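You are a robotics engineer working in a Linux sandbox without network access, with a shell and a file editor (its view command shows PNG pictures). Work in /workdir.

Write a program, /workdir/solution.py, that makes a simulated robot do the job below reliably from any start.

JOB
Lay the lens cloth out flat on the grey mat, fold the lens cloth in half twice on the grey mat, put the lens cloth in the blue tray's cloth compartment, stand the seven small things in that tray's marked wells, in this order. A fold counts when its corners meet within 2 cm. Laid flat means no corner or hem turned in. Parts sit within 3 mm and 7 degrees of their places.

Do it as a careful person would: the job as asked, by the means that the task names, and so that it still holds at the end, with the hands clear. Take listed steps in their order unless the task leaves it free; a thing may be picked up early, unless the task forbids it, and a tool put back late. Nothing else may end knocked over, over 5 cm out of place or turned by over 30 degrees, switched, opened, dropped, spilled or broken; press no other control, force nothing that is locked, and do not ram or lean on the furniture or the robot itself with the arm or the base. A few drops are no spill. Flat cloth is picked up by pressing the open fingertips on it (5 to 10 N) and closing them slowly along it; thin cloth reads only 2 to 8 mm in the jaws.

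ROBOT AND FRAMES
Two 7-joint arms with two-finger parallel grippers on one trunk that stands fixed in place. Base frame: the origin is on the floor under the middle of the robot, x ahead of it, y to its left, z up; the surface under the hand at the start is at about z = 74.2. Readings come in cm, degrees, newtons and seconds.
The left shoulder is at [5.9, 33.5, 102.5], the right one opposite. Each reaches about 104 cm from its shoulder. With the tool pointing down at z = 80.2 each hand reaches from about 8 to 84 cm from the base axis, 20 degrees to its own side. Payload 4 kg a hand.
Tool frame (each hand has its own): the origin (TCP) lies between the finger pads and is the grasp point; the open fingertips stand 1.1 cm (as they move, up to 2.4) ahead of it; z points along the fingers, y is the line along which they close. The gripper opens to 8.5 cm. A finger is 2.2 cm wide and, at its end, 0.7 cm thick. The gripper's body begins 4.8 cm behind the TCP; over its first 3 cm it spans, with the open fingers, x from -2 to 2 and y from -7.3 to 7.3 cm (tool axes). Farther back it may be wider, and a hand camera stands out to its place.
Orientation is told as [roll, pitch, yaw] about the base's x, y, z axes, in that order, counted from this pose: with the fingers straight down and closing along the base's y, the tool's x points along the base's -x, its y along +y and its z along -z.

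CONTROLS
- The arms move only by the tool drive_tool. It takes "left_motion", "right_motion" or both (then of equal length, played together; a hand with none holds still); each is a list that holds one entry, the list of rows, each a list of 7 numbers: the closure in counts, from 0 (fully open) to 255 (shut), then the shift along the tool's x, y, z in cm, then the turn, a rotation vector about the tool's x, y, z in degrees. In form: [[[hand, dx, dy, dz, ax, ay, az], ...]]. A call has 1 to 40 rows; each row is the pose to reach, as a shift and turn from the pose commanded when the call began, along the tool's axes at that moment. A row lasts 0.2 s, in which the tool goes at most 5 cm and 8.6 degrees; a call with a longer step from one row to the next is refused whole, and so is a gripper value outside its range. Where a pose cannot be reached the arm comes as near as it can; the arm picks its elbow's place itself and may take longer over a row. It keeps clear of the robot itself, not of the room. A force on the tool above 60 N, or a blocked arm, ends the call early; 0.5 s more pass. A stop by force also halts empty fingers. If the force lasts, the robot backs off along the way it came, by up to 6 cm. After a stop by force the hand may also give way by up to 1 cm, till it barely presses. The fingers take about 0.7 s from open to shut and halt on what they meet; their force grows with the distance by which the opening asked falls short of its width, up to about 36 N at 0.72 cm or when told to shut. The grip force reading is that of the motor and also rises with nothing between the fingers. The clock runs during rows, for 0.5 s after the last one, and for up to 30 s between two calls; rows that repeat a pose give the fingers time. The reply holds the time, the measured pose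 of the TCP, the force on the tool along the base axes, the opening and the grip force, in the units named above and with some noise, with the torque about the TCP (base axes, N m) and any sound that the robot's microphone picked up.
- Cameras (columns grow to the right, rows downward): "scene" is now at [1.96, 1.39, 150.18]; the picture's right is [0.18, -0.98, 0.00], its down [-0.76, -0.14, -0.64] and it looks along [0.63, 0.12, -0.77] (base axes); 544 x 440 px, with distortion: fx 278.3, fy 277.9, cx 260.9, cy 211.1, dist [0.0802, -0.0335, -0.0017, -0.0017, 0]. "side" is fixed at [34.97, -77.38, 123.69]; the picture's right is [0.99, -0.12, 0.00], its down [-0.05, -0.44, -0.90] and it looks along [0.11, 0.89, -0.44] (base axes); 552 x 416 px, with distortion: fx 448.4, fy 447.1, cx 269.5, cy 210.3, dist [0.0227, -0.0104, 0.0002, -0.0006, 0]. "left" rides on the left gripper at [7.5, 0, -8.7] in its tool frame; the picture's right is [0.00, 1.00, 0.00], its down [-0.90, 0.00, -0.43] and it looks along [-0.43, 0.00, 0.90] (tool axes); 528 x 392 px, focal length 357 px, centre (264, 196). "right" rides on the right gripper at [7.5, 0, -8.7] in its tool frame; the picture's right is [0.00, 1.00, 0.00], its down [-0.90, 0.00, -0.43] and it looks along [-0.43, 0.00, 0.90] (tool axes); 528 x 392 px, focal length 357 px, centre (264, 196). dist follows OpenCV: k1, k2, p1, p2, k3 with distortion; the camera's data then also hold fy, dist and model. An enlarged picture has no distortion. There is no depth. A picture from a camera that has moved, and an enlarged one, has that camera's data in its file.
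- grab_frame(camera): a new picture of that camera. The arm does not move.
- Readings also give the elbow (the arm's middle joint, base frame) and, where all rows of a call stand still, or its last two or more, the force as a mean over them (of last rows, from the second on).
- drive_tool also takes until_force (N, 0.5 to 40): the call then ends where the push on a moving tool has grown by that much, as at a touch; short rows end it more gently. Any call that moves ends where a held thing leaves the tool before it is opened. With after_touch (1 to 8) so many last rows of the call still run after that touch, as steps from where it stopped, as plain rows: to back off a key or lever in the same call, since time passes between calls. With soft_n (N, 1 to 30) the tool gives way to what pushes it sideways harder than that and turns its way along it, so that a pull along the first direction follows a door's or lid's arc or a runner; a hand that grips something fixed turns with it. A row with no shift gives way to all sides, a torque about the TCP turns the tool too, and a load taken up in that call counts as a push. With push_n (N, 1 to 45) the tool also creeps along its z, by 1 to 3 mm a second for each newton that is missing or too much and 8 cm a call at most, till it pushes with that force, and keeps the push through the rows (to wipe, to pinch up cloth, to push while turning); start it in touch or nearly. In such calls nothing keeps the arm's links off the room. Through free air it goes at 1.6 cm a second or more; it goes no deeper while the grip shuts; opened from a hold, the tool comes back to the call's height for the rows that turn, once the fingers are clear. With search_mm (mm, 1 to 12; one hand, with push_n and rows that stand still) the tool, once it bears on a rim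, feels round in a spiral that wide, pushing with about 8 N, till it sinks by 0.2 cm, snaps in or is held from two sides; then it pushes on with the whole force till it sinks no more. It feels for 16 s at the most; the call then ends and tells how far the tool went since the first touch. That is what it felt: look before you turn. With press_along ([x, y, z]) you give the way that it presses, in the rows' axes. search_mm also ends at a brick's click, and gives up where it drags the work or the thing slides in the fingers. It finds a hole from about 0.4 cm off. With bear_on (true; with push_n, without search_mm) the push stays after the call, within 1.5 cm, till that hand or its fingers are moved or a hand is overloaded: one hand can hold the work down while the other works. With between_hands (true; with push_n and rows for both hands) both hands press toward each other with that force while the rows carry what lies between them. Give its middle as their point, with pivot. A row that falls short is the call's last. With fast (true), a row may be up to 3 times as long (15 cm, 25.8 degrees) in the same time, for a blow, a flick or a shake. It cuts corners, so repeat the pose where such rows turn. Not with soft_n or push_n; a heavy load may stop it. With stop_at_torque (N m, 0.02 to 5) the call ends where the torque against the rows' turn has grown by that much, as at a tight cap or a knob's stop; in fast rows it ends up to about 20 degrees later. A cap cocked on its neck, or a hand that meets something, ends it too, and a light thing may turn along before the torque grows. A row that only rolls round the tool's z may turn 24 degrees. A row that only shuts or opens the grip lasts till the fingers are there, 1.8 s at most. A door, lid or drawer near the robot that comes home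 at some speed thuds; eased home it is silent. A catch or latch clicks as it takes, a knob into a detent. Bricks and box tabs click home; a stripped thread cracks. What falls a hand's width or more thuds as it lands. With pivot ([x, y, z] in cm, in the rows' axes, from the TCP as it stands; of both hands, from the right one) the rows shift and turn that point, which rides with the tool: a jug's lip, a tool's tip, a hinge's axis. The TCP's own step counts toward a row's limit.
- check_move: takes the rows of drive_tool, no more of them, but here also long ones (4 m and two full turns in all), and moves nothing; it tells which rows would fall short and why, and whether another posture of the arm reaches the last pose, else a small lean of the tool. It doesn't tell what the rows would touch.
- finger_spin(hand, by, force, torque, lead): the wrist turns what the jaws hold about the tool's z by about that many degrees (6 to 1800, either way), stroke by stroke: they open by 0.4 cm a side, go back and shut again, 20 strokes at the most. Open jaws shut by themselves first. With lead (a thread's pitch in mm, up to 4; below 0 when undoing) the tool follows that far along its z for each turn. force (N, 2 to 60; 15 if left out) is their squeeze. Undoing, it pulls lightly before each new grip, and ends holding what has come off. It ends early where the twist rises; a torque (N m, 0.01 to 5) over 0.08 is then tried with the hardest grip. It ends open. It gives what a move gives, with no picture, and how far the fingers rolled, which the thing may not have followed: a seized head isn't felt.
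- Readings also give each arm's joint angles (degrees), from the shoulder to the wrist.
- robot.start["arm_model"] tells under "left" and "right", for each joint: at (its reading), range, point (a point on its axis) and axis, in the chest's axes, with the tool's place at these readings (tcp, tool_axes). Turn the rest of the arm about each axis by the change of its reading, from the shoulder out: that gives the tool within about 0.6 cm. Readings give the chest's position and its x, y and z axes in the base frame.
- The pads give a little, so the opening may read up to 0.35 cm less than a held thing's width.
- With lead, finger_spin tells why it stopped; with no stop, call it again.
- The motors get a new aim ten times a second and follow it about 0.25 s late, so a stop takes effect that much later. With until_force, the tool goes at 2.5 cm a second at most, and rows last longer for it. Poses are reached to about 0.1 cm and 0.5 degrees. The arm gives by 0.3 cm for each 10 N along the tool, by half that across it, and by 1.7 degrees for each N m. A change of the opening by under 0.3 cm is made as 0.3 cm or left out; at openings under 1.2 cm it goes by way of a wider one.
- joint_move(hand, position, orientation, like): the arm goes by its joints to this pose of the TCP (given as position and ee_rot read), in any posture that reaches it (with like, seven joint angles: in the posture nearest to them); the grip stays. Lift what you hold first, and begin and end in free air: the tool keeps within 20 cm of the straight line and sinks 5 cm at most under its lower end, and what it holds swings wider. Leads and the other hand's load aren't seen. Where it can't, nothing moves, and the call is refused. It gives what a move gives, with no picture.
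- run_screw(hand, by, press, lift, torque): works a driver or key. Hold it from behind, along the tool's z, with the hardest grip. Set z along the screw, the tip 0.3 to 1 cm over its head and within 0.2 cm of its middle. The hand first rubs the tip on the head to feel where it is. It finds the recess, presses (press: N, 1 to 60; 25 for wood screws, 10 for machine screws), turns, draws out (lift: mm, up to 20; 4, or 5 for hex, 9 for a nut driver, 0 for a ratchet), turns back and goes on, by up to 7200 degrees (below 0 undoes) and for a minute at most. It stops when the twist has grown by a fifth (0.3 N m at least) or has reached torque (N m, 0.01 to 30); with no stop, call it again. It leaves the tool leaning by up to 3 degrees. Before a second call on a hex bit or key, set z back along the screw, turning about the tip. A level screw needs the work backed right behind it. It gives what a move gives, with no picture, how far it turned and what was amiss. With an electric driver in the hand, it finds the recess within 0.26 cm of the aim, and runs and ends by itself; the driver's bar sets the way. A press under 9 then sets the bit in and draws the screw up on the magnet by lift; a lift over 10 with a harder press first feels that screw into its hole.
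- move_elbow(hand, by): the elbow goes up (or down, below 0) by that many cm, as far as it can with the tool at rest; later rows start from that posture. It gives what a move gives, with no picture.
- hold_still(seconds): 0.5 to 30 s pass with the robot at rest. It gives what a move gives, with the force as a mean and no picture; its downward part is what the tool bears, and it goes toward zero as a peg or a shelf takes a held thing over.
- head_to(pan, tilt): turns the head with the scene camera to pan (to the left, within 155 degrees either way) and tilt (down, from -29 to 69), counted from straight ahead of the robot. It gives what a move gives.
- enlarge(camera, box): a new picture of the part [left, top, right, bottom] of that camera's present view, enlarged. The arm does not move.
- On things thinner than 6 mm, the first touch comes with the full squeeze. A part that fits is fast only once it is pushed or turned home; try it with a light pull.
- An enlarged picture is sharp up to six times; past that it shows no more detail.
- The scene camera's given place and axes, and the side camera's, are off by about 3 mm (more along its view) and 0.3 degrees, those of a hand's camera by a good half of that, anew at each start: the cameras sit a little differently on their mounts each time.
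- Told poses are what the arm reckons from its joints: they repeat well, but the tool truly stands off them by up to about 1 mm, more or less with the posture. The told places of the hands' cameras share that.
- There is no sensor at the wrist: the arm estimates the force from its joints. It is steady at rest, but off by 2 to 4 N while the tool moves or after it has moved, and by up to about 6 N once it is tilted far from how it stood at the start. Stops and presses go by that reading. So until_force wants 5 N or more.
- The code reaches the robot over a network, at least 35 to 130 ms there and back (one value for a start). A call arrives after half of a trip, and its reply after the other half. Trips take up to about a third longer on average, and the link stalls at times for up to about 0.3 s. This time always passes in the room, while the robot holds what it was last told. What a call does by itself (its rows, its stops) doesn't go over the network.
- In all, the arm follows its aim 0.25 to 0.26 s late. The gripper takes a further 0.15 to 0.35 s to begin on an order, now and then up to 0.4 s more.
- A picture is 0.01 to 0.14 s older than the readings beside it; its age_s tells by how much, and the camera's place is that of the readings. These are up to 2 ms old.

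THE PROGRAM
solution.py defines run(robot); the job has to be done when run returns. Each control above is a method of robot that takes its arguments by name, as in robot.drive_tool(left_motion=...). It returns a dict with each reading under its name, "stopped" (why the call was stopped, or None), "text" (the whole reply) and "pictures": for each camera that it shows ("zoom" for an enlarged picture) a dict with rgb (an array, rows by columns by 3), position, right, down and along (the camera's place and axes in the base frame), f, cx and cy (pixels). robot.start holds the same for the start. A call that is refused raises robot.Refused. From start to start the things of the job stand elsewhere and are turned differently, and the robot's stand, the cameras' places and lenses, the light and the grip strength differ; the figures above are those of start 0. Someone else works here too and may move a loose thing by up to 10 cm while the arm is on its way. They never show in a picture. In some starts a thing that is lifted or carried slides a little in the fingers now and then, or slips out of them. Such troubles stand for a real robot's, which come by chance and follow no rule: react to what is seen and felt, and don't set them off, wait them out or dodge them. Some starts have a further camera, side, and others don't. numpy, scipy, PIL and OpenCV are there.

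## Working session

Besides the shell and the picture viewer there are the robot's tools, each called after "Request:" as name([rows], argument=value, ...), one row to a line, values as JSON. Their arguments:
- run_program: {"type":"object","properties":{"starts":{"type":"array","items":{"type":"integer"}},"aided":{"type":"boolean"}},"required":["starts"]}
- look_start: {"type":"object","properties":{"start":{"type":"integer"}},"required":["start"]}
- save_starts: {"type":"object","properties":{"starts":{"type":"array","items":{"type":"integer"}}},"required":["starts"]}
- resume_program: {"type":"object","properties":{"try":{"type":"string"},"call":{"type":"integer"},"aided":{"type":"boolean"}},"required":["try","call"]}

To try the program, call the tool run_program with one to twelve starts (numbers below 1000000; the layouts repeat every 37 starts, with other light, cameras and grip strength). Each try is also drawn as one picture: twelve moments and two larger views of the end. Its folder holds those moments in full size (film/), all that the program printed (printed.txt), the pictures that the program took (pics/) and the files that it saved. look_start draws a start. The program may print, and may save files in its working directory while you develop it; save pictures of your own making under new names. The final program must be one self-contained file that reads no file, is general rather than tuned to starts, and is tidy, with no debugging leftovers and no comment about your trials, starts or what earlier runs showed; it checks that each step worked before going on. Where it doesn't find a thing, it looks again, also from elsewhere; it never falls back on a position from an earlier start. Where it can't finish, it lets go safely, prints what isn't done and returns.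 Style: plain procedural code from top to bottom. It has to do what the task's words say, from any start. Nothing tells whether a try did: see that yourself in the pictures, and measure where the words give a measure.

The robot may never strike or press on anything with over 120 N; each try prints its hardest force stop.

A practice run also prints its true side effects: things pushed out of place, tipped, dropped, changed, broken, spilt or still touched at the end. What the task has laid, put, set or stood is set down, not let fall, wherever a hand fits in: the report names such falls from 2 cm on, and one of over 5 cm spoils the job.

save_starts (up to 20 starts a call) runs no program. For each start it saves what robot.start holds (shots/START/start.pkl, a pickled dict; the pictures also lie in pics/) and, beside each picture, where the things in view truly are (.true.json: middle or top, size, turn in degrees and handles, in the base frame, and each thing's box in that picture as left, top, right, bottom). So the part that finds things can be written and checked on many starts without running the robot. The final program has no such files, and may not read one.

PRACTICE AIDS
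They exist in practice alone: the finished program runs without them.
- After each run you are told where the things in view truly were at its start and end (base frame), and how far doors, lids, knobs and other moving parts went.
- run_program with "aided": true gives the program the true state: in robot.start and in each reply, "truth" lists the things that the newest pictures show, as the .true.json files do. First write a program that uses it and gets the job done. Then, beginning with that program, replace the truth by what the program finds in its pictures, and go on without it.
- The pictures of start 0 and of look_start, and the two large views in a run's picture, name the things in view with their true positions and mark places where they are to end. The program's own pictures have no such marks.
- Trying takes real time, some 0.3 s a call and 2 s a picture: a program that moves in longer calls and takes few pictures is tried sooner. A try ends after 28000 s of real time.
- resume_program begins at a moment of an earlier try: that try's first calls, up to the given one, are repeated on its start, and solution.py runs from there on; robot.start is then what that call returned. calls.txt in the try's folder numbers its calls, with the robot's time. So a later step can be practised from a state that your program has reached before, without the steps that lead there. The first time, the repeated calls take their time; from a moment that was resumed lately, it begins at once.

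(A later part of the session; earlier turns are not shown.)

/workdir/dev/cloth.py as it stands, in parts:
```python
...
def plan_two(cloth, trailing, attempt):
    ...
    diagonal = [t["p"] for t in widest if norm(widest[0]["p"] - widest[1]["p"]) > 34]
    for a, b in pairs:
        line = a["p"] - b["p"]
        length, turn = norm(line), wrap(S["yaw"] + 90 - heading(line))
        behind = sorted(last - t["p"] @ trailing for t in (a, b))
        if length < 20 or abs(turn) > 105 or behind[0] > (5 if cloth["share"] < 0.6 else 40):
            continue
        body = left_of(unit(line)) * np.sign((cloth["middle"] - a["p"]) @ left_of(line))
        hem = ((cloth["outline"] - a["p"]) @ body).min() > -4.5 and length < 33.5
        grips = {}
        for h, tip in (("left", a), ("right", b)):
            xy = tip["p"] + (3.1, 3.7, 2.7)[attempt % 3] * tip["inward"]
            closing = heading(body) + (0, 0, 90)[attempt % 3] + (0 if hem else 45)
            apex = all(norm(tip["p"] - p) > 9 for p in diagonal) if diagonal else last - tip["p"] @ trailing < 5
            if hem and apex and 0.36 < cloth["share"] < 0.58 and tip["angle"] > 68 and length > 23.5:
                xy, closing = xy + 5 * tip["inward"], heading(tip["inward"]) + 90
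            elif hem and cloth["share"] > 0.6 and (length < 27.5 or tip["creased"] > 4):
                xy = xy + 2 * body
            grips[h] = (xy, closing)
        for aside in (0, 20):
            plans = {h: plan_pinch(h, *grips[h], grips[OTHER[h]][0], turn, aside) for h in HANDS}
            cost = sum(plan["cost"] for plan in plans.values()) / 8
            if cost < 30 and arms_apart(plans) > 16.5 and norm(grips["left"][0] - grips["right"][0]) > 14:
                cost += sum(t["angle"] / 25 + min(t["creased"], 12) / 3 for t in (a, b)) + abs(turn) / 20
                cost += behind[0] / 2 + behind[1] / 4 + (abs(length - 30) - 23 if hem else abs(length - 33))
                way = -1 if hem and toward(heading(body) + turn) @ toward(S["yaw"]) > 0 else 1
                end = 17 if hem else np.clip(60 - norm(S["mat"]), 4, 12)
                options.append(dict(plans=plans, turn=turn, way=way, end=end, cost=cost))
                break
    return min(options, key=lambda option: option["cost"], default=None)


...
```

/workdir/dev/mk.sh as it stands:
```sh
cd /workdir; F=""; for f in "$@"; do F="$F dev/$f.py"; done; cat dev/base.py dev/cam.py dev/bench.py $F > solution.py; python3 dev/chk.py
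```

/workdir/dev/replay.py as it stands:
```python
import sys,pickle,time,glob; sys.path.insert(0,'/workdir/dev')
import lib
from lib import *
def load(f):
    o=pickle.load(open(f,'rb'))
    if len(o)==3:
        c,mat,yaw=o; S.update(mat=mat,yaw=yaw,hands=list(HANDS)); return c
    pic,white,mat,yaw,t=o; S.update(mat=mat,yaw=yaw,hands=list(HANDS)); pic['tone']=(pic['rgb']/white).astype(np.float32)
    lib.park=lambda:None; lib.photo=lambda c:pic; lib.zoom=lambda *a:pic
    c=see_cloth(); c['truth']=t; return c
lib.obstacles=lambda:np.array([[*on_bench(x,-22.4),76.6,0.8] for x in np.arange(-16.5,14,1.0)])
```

View /tmp/a.png

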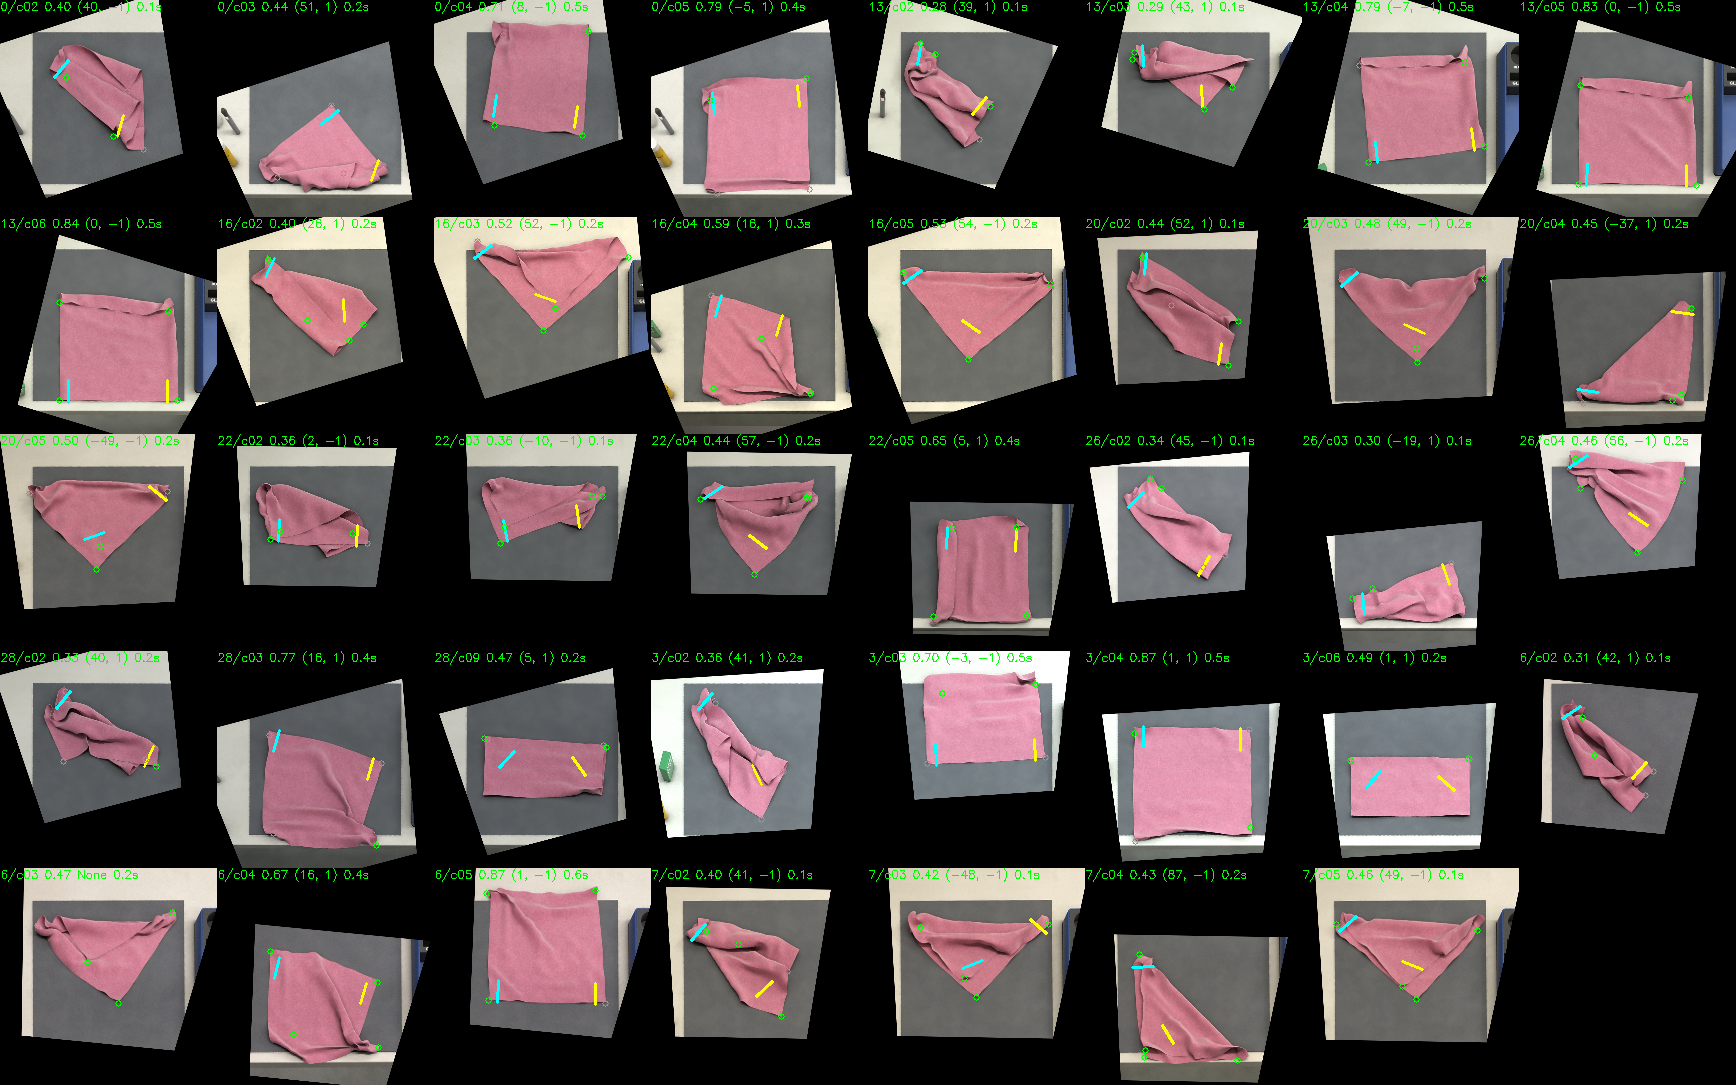

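```bash
cd /workdir; python3 - <<'E'
s=open('dev/cloth.py').read()
s=s.replace('.min() > -4.5 and length < 33.5','.min() > (-5 if diagonal else -3.3) and length < 33.5')
s=s.replace('0.36 < cloth["share"] < 0.58','(0.36 if diagonal else 0.42) < cloth["share"] < 0.58')
s=s.replace('(abs(length - 30) - 23 if hem','(1.5 * abs(length - 30) - 25 if hem')
open('dev/cloth.py','w').write(s)
E
python3 /tmp/r.py; sh dev/mk.sh cloth fold dbg dcloth tobs s4
```

```text
(array([ 49.  , -29.55]), np.float64(3.149999999999989))
(array([ 49. , -28.5]), np.float64(1.6999999999999937))
UNDEFINED CARRY in carry_to_tray
lines 1070
```

Request:
run_program(starts=[0,1,2,4,6,7,8,9,13,16,20,22], aided=true)

```text
start 0: the program ran to its end; ended at 973 s after 428 calls; force stops 0; side effects: none; picture: runs/040_start0/film.png
truly, at the start (base frame, cm): lens cloth middle [63.8, 38.0, 76.0], its own corners [[57.3, 46.6, 74.1], [63.3, 41.2, 74.1], [70.9, 26.2, 74.2], [58.8, 32.6, 74.1]], 21% lying open; grey mat top [51.5, 9.5, 74.2], turned -90.0 degrees; blue tray's cloth compartment top [44.8, -22.5, 74.4], turned -90.0 degrees; air blower middle [45.8, 51.6, 79.2], turned 19.0 degrees; lens fluid bottle middle [48.0, 37.0, 78.6], turned 124.0 degrees; swab tube middle [37.9, 32.6, 78.5], turned -2.0 degrees; pen torch middle [35.8, 38.6, 78.1], turned -118.0 degrees; lens brush middle [45.4, 31.4, 78.4], turned -97.0 degrees; cover glass box middle [40.7, 44.9, 76.5], turned 140.0 degrees; cover glass box middle [37.7, 51.7, 76.5], turned 155.0 degrees; lens care tray middle [50.0, -22.5, 75.7], turned -90.0 degrees
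truly, at the end (base frame, cm): lens cloth middle [44.6, -24.1, 75.2], its own corners [[51.4, -19.1, 74.7], [51.6, -17.9, 74.8], [52.1, -18.0, 74.5], [49.3, -18.9, 74.5]], 24% lying open; grey mat top [51.5, 9.5, 74.2], turned -90.0 degrees; blue tray's cloth compartment top [44.8, -22.5, 74.4], turned -90.0 degrees; air blower middle [45.8, 51.6, 79.2], turned 19.0 degrees; lens fluid bottle middle [48.0, 37.0, 78.6], turned 124.0 degrees; swab tube middle [37.9, 32.6, 78.5], turned -2.0 degrees; pen torch middle [35.8, 38.6, 78.1], turned -118.0 degrees; lens brush middle [45.4, 31.4, 78.4], turned -97.0 degrees; cover glass box middle [40.7, 44.9, 76.5], turned 140.0 degrees; cover glass box middle [37.7, 51.7, 76.5], turned 155.0 degrees; lens care tray middle [50.0, -22.5, 75.7], turned -90.0 degrees

start 1: the program ran to its end; ended at 1068 s after 486 calls; force stops 0; side effects: none; picture: runs/040_start1/film.png
truly, at the start (base frame, cm): lens cloth middle [61.7, 30.7, 75.9], its own corners [[56.8, 39.4, 74.1], [63.6, 32.3, 74.1], [69.9, 18.5, 74.1], [58.0, 32.7, 77.2]], 22% lying open; grey mat top [51.5, -0.5, 74.2], turned -90.0 degrees; blue tray's cloth compartment top [44.8, -32.5, 74.4], turned -90.0 degrees; air blower middle [44.8, 44.6, 79.2], turned 153.0 degrees; lens fluid bottle middle [55.9, 47.2, 78.6], turned -7.0 degrees; swab tube middle [37.8, 26.2, 78.5], turned 90.0 degrees; pen torch middle [33.8, 24.5, 78.1], turned -73.0 degrees; lens brush middle [44.9, 22.9, 78.4], turned -77.0 degrees; cover glass box middle [34.0, 55.2, 76.5], turned -167.0 degrees; cover glass box middle [47.7, 28.1, 76.5], turned 91.0 degrees; lens care tray middle [50.0, -32.5, 75.7], turned -90.0 degrees
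truly, at the end (base frame, cm): lens cloth middle [36.0, 1.2, 75.3], its own corners [[30.9, 1.7, 76.7], [46.4, 0.0, 75.4], [38.7, -12.0, 74.3], [33.1, 3.7, 76.5]], 28% lying open; grey mat top [51.5, -0.5, 74.2], turned -90.0 degrees; blue tray's cloth compartment top [44.8, -32.5, 74.4], turned -90.0 degrees; air blower middle [44.8, 44.6, 79.2], turned 153.0 degrees; lens fluid bottle middle [55.9, 47.2, 78.6], turned -7.0 degrees; swab tube middle [37.8, 26.2, 78.5], turned 90.0 degrees; pen torch middle [33.8, 24.5, 78.1], turned -73.0 degrees; lens brush middle [44.9, 22.9, 78.4], turned -77.0 degrees; cover glass box middle [34.0, 55.2, 76.5], turned -167.0 degrees; cover glass box middle [47.7, 28.1, 76.5], turned 91.0 degrees; lens care tray middle [50.0, -32.5, 75.7], turned -90.0 degrees

start 2: the program ran to its end; ended at 993 s after 450 calls; force stops 0; side effects: none; picture: runs/040_start2/film.png
truly, at the start (base frame, cm): lens cloth middle [59.5, 36.3, 76.1], its own corners [[58.2, 44.8, 74.1], [62.6, 37.1, 74.1], [66.2, 25.4, 74.1], [58.7, 39.1, 79.3]], 20% lying open; grey mat top [51.5, 4.5, 74.2], turned -90.0 degrees; blue tray's cloth compartment top [44.8, -27.5, 74.4], turned -90.0 degrees; air blower middle [39.8, 57.4, 79.2], turned 147.0 degrees; lens fluid bottle middle [46.9, 29.8, 78.6], turned -62.0 degrees; swab tube middle [44.4, 39.3, 78.5], turned -86.0 degrees; pen torch middle [33.9, 31.7, 78.1], turned -85.0 degrees; lens brush middle [41.9, 32.4, 78.4], turned -48.0 degrees; cover glass box middle [48.8, 46.9, 76.5], turned -33.0 degrees; cover glass box middle [36.2, 27.2, 76.5], turned 161.0 degrees
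truly, at the end (base frame, cm): lens cloth middle [57.8, 4.4, 74.4], its own corners [[43.2, 19.4, 74.3], [70.7, 18.3, 74.9], [70.9, -9.6, 74.1], [44.4, -8.8, 76.3]], 93% lying open; grey mat top [51.5, 4.5, 74.2], turned -90.0 degrees; blue tray's cloth compartment top [44.8, -27.5, 74.4], turned -90.0 degrees; air blower middle [39.8, 57.4, 79.2], turned 147.0 degrees; lens fluid bottle middle [46.9, 29.8, 78.6], turned -62.0 degrees; swab tube middle [44.4, 39.3, 78.5], turned -86.0 degrees; pen torch middle [33.9, 31.7, 78.1], turned -85.0 degrees; lens brush middle [41.9, 32.4, 78.4], turned -48.0 degrees; cover glass box middle [48.8, 46.9, 76.5], turned -33.0 degrees; cover glass box middle [36.2, 27.2, 76.5], turned 161.0 degrees; lens care tray middle [50.0, -27.5, 75.7], turned -90.0 degrees

start 4: the program ran to its end; ended at 492 s after 243 calls; force stops 0; side effects: none; picture: runs/040_start4/film.png
truly, at the start (base frame, cm): lens cloth middle [58.7, 30.2, 76.1], its own corners [[59.6, 39.4, 74.1], [61.4, 31.6, 74.4], [57.6, 16.1, 74.1], [54.1, 29.5, 74.1]], 19% lying open; grey mat top [46.5, -5.5, 74.2], turned -90.0 degrees; blue tray's cloth compartment top [39.8, -37.5, 74.4], turned -90.0 degrees; air blower middle [42.2, 33.8, 79.2], turned -4.0 degrees; lens fluid bottle middle [33.9, 42.0, 78.6], turned -33.0 degrees; swab tube middle [44.9, 18.6, 78.5], turned -117.0 degrees; pen torch middle [28.0, 18.2, 78.1], turned -78.0 degrees; lens brush middle [32.3, 17.8, 78.4], turned -106.0 degrees; cover glass box middle [33.9, 35.5, 76.5], turned -69.0 degrees; cover glass box middle [34.9, 25.2, 76.5], turned 63.0 degrees; lens care tray middle [45.0, -37.5, 75.7], turned -90.0 degrees
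truly, at the end (base frame, cm): lens cloth middle [39.5, -37.0, 74.9], its own corners [[48.1, -33.3, 74.5], [47.4, -30.4, 74.6], [47.7, -30.6, 74.5], [47.7, -33.0, 74.5]], 27% lying open; grey mat top [46.5, -5.5, 74.2], turned -90.0 degrees; blue tray's cloth compartment top [39.8, -37.5, 74.4], turned -90.0 degrees; air blower middle [42.2, 33.8, 79.2], turned -4.0 degrees; lens fluid bottle middle [33.9, 42.0, 78.6], turned -33.0 degrees; swab tube middle [44.9, 18.6, 78.5], turned -117.0 degrees; pen torch middle [28.0, 18.2, 78.1], turned -78.0 degrees; lens brush middle [32.3, 17.8, 78.4], turned -106.0 degrees; cover glass box middle [33.9, 35.5, 76.5], turned -69.0 degrees; cover glass box middle [34.9, 25.2, 76.5], turned 63.0 degrees; lens care tray middle [45.0, -37.5, 75.7], turned -90.0 degrees

start 6: the program ran to its end; ended at 806 s after 377 calls; force stops 0; side effects: none; picture: runs/040_start6/film.png
truly, at the start (base frame, cm): lens cloth middle [71.9, 15.4, 75.6], its own corners [[66.6, 22.5, 74.1], [73.5, 17.1, 74.1], [80.7, 5.2, 74.1], [70.6, 16.3, 76.9]], 20% lying open; grey mat top [61.5, -15.5, 74.2], turned -90.0 degrees; blue tray's cloth compartment top [54.8, -47.5, 74.4], turned -90.0 degrees; air blower middle [48.5, 37.4, 79.2], turned -154.0 degrees; lens fluid bottle middle [53.5, 20.0, 78.6], turned 158.0 degrees; swab tube middle [53.9, 11.9, 78.5], turned 113.0 degrees; pen torch middle [44.6, 8.8, 78.1], turned -119.0 degrees; lens brush middle [58.0, 10.6, 78.4], turned -112.0 degrees; cover glass box middle [46.9, 17.4, 76.5], turned 51.0 degrees; cover glass box middle [59.4, 29.1, 76.5], turned -157.0 degrees; lens care tray middle [60.0, -47.5, 75.7], turned -90.0 degrees
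truly, at the end (base frame, cm): lens cloth middle [55.9, -43.6, 75.9], its own corners [[63.1, -41.5, 75.5], [64.5, -43.8, 74.5], [60.2, -34.0, 75.0], [62.4, -37.4, 79.2]], 29% lying open; grey mat top [61.5, -15.5, 74.2], turned -90.0 degrees; blue tray's cloth compartment top [54.8, -47.5, 74.4], turned -90.0 degrees; air blower middle [48.5, 37.4, 79.2], turned -154.0 degrees; lens fluid bottle middle [53.5, 20.0, 78.6], turned 158.0 degrees; swab tube middle [53.9, 11.9, 78.5], turned 113.0 degrees; pen torch middle [44.6, 8.8, 78.1], turned -119.0 degrees; lens brush middle [58.0, 10.6, 78.4], turned -112.0 degrees; cover glass box middle [46.9, 17.4, 76.5], turned 51.0 degrees; cover glass box middle [59.4, 29.1, 76.5], turned -157.0 degrees; lens care tray middle [60.0, -47.5, 75.7], turned -90.0 degrees

start 7: the program ran to its end; ended at 930 s after 469 calls; force stops 0; side effects: none; picture: runs/040_start7/film.png
truly, at the start (base frame, cm): lens cloth middle [65.7, 24.0, 76.2], its own corners [[64.5, 32.8, 74.1], [69.0, 26.8, 74.1], [72.4, 12.1, 74.1], [63.7, 27.9, 78.8]], 21% lying open; grey mat top [56.5, -10.5, 74.2], turned -90.0 degrees; blue tray's cloth compartment top [49.8, -42.5, 74.4], turned -90.0 degrees; air blower middle [53.8, 32.8, 79.2], turned -156.0 degrees; lens fluid bottle middle [54.1, 41.6, 78.6], turned -14.0 degrees; swab tube middle [48.7, 18.0, 78.5], turned 109.0 degrees; pen torch middle [40.8, 12.5, 78.1], turned -115.0 degrees; lens brush middle [45.1, 11.8, 78.4], turned -71.0 degrees; cover glass box middle [54.5, 18.3, 76.5], turned 27.0 degrees; cover glass box middle [40.6, 21.4, 76.5], turned 101.0 degrees; lens care tray middle [55.0, -42.5, 75.7], turned -90.0 degrees
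truly, at the end (base frame, cm): lens cloth middle [49.0, -10.3, 74.5], its own corners [[57.5, -21.6, 74.3], [57.0, 1.3, 74.3], [54.5, 4.9, 74.6], [55.5, -23.9, 75.1]], 50% lying open; grey mat top [56.5, -10.5, 74.2], turned -90.0 degrees; blue tray's cloth compartment top [49.8, -42.5, 74.4], turned -90.0 degrees; air blower middle [53.8, 32.8, 79.2], turned -156.0 degrees; lens fluid bottle middle [54.1, 41.6, 78.6], turned -14.0 degrees; swab tube middle [48.7, 18.0, 78.5], turned 109.0 degrees; pen torch middle [40.8, 12.5, 78.1], turned -115.0 degrees; lens brush middle [45.1, 11.8, 78.4], turned -71.0 degrees; cover glass box middle [54.5, 18.3, 76.5], turned 27.0 degrees; cover glass box middle [40.6, 21.4, 76.5], turned 101.0 degrees; lens care tray middle [55.0, -42.5, 75.7], turned -90.0 degrees

start 8: the program ran to its end; ended at 355 s after 176 calls; force stops 0; side effects: none; picture: runs/040_start8/film.png
truly, at the start (base frame, cm): lens cloth middle [63.8, 38.0, 75.7], its own corners [[58.8, 47.6, 74.1], [65.6, 41.7, 74.1], [70.0, 25.2, 74.4], [72.3, 36.7, 74.1]], 23% lying open; grey mat top [51.5, 9.5, 74.2], turned -90.0 degrees; blue tray's cloth compartment top [44.8, -22.5, 74.4], turned -90.0 degrees; air blower middle [45.0, 41.5, 79.2], turned -116.0 degrees; lens fluid bottle middle [37.8, 50.3, 78.6], turned 168.0 degrees; swab tube middle [37.3, 64.9, 78.5], turned -61.0 degrees; pen torch middle [38.1, 39.6, 78.1], turned -69.0 degrees; lens brush middle [40.0, 31.8, 78.4], turned -74.0 degrees; cover glass box middle [46.4, 33.5, 76.5], turned 26.0 degrees; cover glass box middle [32.2, 45.1, 76.5], turned 56.0 degrees; lens care tray middle [50.0, -22.5, 75.7], turned -90.0 degrees
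truly, at the end (base frame, cm): lens cloth middle [44.5, -23.4, 75.0], its own corners [[51.7, -17.0, 74.5], [49.7, -20.0, 74.5], [49.8, -16.5, 74.6], [52.0, -17.1, 74.5]], 24% lying open; grey mat top [51.5, 9.5, 74.2], turned -90.0 degrees; blue tray's cloth compartment top [44.8, -22.5, 74.4], turned -90.0 degrees; air blower middle [45.0, 41.5, 79.2], turned -116.0 degrees; lens fluid bottle middle [37.8, 50.3, 78.6], turned 168.0 degrees; swab tube middle [37.3, 64.9, 78.5], turned -61.0 degrees; pen torch middle [38.1, 39.6, 78.1], turned -69.0 degrees; lens brush middle [40.0, 31.8, 78.4], turned -74.0 degrees; cover glass box middle [46.4, 33.5, 76.5], turned 26.0 degrees; cover glass box middle [32.2, 45.1, 76.5], turned 56.0 degrees; lens care tray middle [50.0, -22.5, 75.7], turned -90.0 degrees

start 9: the program ran to its end; ended at 966 s after 460 calls; force stops 0; side effects: none; picture: runs/040_start9/film.png
truly, at the start (base frame, cm): lens cloth middle [68.7, 18.6, 75.6], its own corners [[68.4, 25.8, 74.1], [70.8, 19.6, 74.1], [71.9, 5.1, 74.1], [64.8, 16.4, 74.8]], 20% lying open; grey mat top [61.5, -15.5, 74.2], turned -90.0 degrees; blue tray's cloth compartment top [54.8, -47.5, 74.4], turned -90.0 degrees; air blower middle [66.2, 33.9, 79.2], turned -101.0 degrees; lens fluid bottle middle [51.5, 14.0, 78.6], turned -3.0 degrees; swab tube middle [57.7, 8.5, 78.5], turned 165.0 degrees; pen torch middle [44.6, 13.5, 78.1], turned -115.0 degrees; lens brush middle [51.8, 7.1, 78.4], turned -67.0 degrees; cover glass box middle [52.9, 31.0, 76.5], turned -164.0 degrees; cover glass box middle [49.9, 22.9, 76.5], turned 85.0 degrees
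truly, at the end (base frame, cm): lens cloth middle [68.6, -16.5, 74.6], its own corners [[56.4, -26.5, 75.9], [57.4, -3.1, 75.9], [74.3, -2.9, 74.3], [78.3, -23.2, 74.3]], 64% lying open; grey mat top [61.5, -15.5, 74.2], turned -90.0 degrees; blue tray's cloth compartment top [54.8, -47.5, 74.4], turned -90.0 degrees; air blower middle [66.2, 33.9, 79.2], turned -101.0 degrees; lens fluid bottle middle [51.5, 14.0, 78.6], turned -3.0 degrees; swab tube middle [57.7, 8.5, 78.5], turned 165.0 degrees; pen torch middle [44.6, 13.5, 78.1], turned -115.0 degrees; lens brush middle [51.8, 7.1, 78.4], turned -67.0 degrees; cover glass box middle [52.9, 31.0, 76.5], turned -164.0 degrees; cover glass box middle [49.9, 22.9, 76.5], turned 85.0 degrees; lens care tray middle [60.0, -47.5, 75.7], turned -90.0 degrees

start 13: the program ran to its end; ended at 691 s after 338 calls; force stops 0; side effects: none; picture: runs/040_start13/film.png
truly, at the start (base frame, cm): lens cloth middle [54.5, 2.5, 75.7], its own corners [[54.9, 10.6, 74.1], [57.7, 1.9, 75.3], [55.9, -11.0, 74.3], [59.7, -3.8, 74.1]], 21% lying open; grey mat top [51.5, -25.5, 74.2], turned -90.0 degrees; blue tray's cloth compartment top [44.8, -57.5, 74.4], turned -90.0 degrees; air blower middle [49.5, 12.9, 79.2], turned 113.0 degrees; lens fluid bottle middle [34.7, 18.4, 78.6], turned 114.0 degrees; swab tube middle [41.1, 7.6, 78.5], turned 12.0 degrees; pen torch middle [41.5, 3.3, 78.1], turned -108.0 degrees; lens brush middle [49.7, -2.0, 78.4], turned -58.0 degrees; cover glass box middle [33.9, -2.2, 76.5], turned -66.0 degrees; cover glass box middle [41.9, 22.0, 76.5], turned 45.0 degrees; lens care tray middle [50.0, -57.5, 75.7], turned -90.0 degrees
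truly, at the end (base frame, cm): lens cloth middle [44.2, -24.9, 74.6], its own corners [[49.5, -39.3, 75.3], [51.4, -36.4, 74.3], [54.5, -15.2, 74.3], [50.2, -11.6, 75.5]], 48% lying open; grey mat top [51.5, -25.5, 74.2], turned -90.0 degrees; blue tray's cloth compartment top [44.8, -57.5, 74.4], turned -90.0 degrees; air blower middle [49.5, 12.9, 79.2], turned 113.0 degrees; lens fluid bottle middle [34.7, 18.4, 78.6], turned 114.0 degrees; swab tube middle [41.1, 7.6, 78.5], turned 12.0 degrees; pen torch middle [41.5, 3.3, 78.1], turned -108.0 degrees; lens brush middle [49.7, -2.0, 78.4], turned -58.0 degrees; cover glass box middle [33.9, -2.2, 76.5], turned -66.0 degrees; cover glass box middle [41.9, 22.0, 76.5], turned 45.0 degrees; lens care tray middle [50.0, -57.5, 75.7], turned -90.0 degrees

start 16: the program ran to its end; ended at 515 s after 243 calls; force stops 0; side effects: none; picture: runs/040_start16/film.png
truly, at the start (base frame, cm): lens cloth middle [51.0, 35.7, 76.0], its own corners [[49.6, 45.0, 74.1], [53.1, 37.7, 74.1], [55.9, 21.9, 74.3], [46.9, 39.2, 76.9]], 20% lying open; grey mat top [41.5, 4.5, 74.2], turned -90.0 degrees; blue tray's cloth compartment top [34.8, -27.5, 74.4], turned -90.0 degrees; air blower middle [48.4, 51.1, 79.2], turned 44.0 degrees; lens fluid bottle middle [29.2, 53.0, 78.6], turned 93.0 degrees; swab tube middle [24.3, 27.1, 78.5], turned -132.0 degrees; pen torch middle [26.0, 33.2, 78.1], turned -105.0 degrees; lens brush middle [35.5, 29.7, 78.4], turned -60.0 degrees; cover glass box middle [30.4, 38.9, 76.5], turned 121.0 degrees; cover glass box middle [39.3, 31.5, 76.5], turned -83.0 degrees; bench bin middle [80.0, 61.0, 78.2], turned -93.0 degrees; lens care tray middle [40.0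, -27.5, 75.7], turned -90.0 degrees
truly, at the end (base frame, cm): lens cloth middle [40.3, 5.2, 74.3], its own corners [[25.2, -9.3, 74.3], [54.6, -10.0, 74.3], [55.6, 19.8, 74.6], [26.2, 19.6, 74.8]], 100% lying open; grey mat top [41.5, 4.5, 74.2], turned -90.0 degrees; blue tray's cloth compartment top [34.8, -27.5, 74.4], turned -90.0 degrees; air blower middle [48.4, 51.1, 79.2], turned 44.0 degrees; lens fluid bottle middle [29.2, 53.0, 78.6], turned 93.0 degrees; swab tube middle [24.3, 27.1, 78.5], turned -132.0 degrees; pen torch middle [26.0, 33.2, 78.1], turned -105.0 degrees; lens brush middle [35.5, 29.7, 78.4], turned -60.0 degrees; cover glass box middle [30.4, 38.9, 76.5], turned 121.0 degrees; cover glass box middle [39.3, 31.5, 76.5], turned -83.0 degrees; lens care tray middle [40.0, -27.5, 75.7], turned -90.0 degrees

start 20: the program ran to its end; ended at 320 s after 174 calls; force stops 0; side effects: none; picture: runs/040_start20/film.png
truly, at the start (base frame, cm): lens cloth middle [68.3, 29.1, 75.4], its own corners [[69.2, 37.8, 74.1], [71.5, 31.1, 74.1], [73.3, 15.0, 74.1], [61.5, 28.8, 74.1]], 26% lying open; grey mat top [56.5, -5.5, 74.2], turned -90.0 degrees; blue tray's cloth compartment top [49.8, -37.5, 74.4], turned -90.0 degrees; air blower middle [55.3, 45.1, 79.2], turned 89.0 degrees; lens fluid bottle middle [50.8, 30.9, 78.6], turned 178.0 degrees; swab tube middle [50.7, 18.3, 78.5], turned -124.0 degrees; pen torch middle [46.5, 24.1, 78.1], turned -87.0 degrees; lens brush middle [37.6, 19.1, 78.4], turned -90.0 degrees; cover glass box middle [51.7, 25.6, 76.5], turned 21.0 degrees; cover glass box middle [43.1, 31.8, 76.5], turned 26.0 degrees; lens care tray middle [55.0, -37.5, 75.7], turned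 -90.0 degrees
truly, at the end (base frame, cm): lens cloth middle [49.3, -38.4, 75.2], its own corners [[51.7, -29.6, 74.5], [55.3, -30.0, 75.2], [59.1, -34.0, 74.5], [51.8, -29.8, 74.6]], 29% lying open; grey mat top [56.5, -5.5, 74.2], turned -90.0 degrees; blue tray's cloth compartment top [49.8, -37.5, 74.4], turned -90.0 degrees; air blower middle [55.3, 45.1, 79.2], turned 89.0 degrees; lens fluid bottle middle [50.8, 30.9, 78.6], turned 178.0 degrees; swab tube middle [50.7, 18.3, 78.5], turned -124.0 degrees; pen torch middle [46.5, 24.1, 78.1], turned -87.0 degrees; lens brush middle [37.6, 19.1, 78.4], turned -90.0 degrees; cover glass box middle [51.7, 25.6, 76.5], turned 21.0 degrees; cover glass box middle [43.1, 31.8, 76.5], turned 26.0 degrees; lens care tray middle [55.0, -37.5, 75.7], turned -90.0 degrees

start 22: the program ran to its end; ended at 892 s after 487 calls; force stops 0; side effects: none; picture: runs/040_start22/film.png
truly, at the start (base frame, cm): lens cloth middle [52.3, 25.0, 75.7], its own corners [[49.9, 33.1, 74.1], [54.0, 23.9, 74.1], [60.8, 14.2, 74.1], [47.4, 21.5, 74.1]], 22% lying open; grey mat top [41.5, -10.5, 74.2], turned -90.0 degrees; blue tray's cloth compartment top [34.8, -42.5, 74.4], turned -90.0 degrees; air blower middle [39.9, 25.4, 79.2], turned 159.0 degrees; lens fluid bottle middle [33.0, 18.7, 78.6], turned -142.0 degrees; swab tube middle [23.8, 12.0, 78.5], turned 29.0 degrees; pen torch middle [38.5, 17.8, 78.1], turned -82.0 degrees; lens brush middle [31.7, 11.8, 78.4], turned -71.0 degrees; cover glass box middle [40.0, 13.0, 76.5], turned 172.0 degrees; cover glass box middle [30.7, 32.3, 76.5], turned -91.0 degrees; lens care tray middle [40.0, -42.5, 75.7], turned -90.0 degrees;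 bench bin middle [80.0, 46.0, 78.2], turned -93.0 degrees
truly, at the end (base frame, cm): lens cloth middle [28.5, -10.3, 74.7], its own corners [[37.5, -24.0, 74.7], [32.7, 4.2, 74.7], [34.5, 4.2, 74.8], [31.5, -24.3, 75.8]], 44% lying open; grey mat top [41.5, -10.5, 74.2], turned -90.0 degrees; blue tray's cloth compartment top [34.8, -42.5, 74.4], turned -90.0 degrees; air blower middle [39.9, 25.4, 79.2], turned 159.0 degrees; lens fluid bottle middle [33.0, 18.7, 78.6], turned -142.0 degrees; swab tube middle [23.8, 12.0, 78.5], turned 29.0 degrees; pen torch middle [38.5, 17.8, 78.1], turned -82.0 degrees; lens brush middle [31.7, 11.8, 78.4], turned -71.0 degrees; cover glass box middle [40.0, 13.0, 76.5], turned 172.0 degrees; cover glass box middle [30.7, 32.3, 76.5], turned -91.0 degrees; lens care tray middle [40.0, -42.5, 75.7], turned -90.0 degrees
```

```bash
cd /workdir; ls dev; ls runs | tail -20; wc -l dev/*.py | tail -60
```

```text
base.py
bench.py
cam.py
chk.py
cloth.py
dbg.py
dcloth.py
e1.py
e10.py
e11.py
e12.py
e13.py
e14.py
e15.py
e16.py
e17.py
e18.py
e19.py
e2.py
e20.py
e21.py
e22.py
e23.py
e24.py
e25.py
e26.py
e27.py
e28.py
e29.py
e3.py
e30.py
e4.py
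e5.py
e6.py
e7.py
e8.py
e9.py
ecommon.py
fold.py
lib.py
log.sh
mk.sh
replay.py
rs.py
s1.py
s2.py
s3.py
s4.py
sheet.py
ss.py
tobs.py
truths.py
vs.py
032_start3
033_start3
034_start3
035_start3
036_start3
037_start3
038_start3
039_start3
040_start0
040_start1
040_start13
040_start16
040_start2
040_start20
040_start22
040_start4
040_start6
040_start7
040_start8
040_start9
   239 dev/base.py
   156 dev/bench.py
    85 dev/cam.py
    14 dev/chk.py
   332 dev/cloth.py
    39 dev/dbg.py
    34 dev/dcloth.py
    21 dev/e1.py
    19 dev/e10.py
    27 dev/e11.py
    27 dev/e12.py
    21 dev/e13.py
    23 dev/e14.py
    15 dev/e15.py
    27 dev/e16.py
    20 dev/e17.py
    19 dev/e18.py
    17 dev/e19.py
    28 dev/e2.py
    13 dev/e20.py
    24 dev/e21.py
    26 dev/e22.py
    39 dev/e23.py
    21 dev/e24.py
    20 dev/e25.py
    22 dev/e26.py
    16 dev/e27.py
    22 dev/e28.py
    26 dev/e29.py
    49 dev/e3.py
    12 dev/e30.py
    84 dev/e4.py
    25 dev/e5.py
    41 dev/e6.py
    39 dev/e7.py
    42 dev/e8.py
    32 dev/e9.py
    24 dev/ecommon.py
   137 dev/fold.py
     4 dev/lib.py
    11 dev/replay.py
    17 dev/rs.py
    21 dev/s1.py
    11 dev/s2.py
     9 dev/s3.py
    40 dev/s4.py
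    20 dev/sheet.py
     6 dev/ss.py
     8 dev/tobs.py
     9 dev/truths.py
    11 dev/vs.py
  2044 total
```

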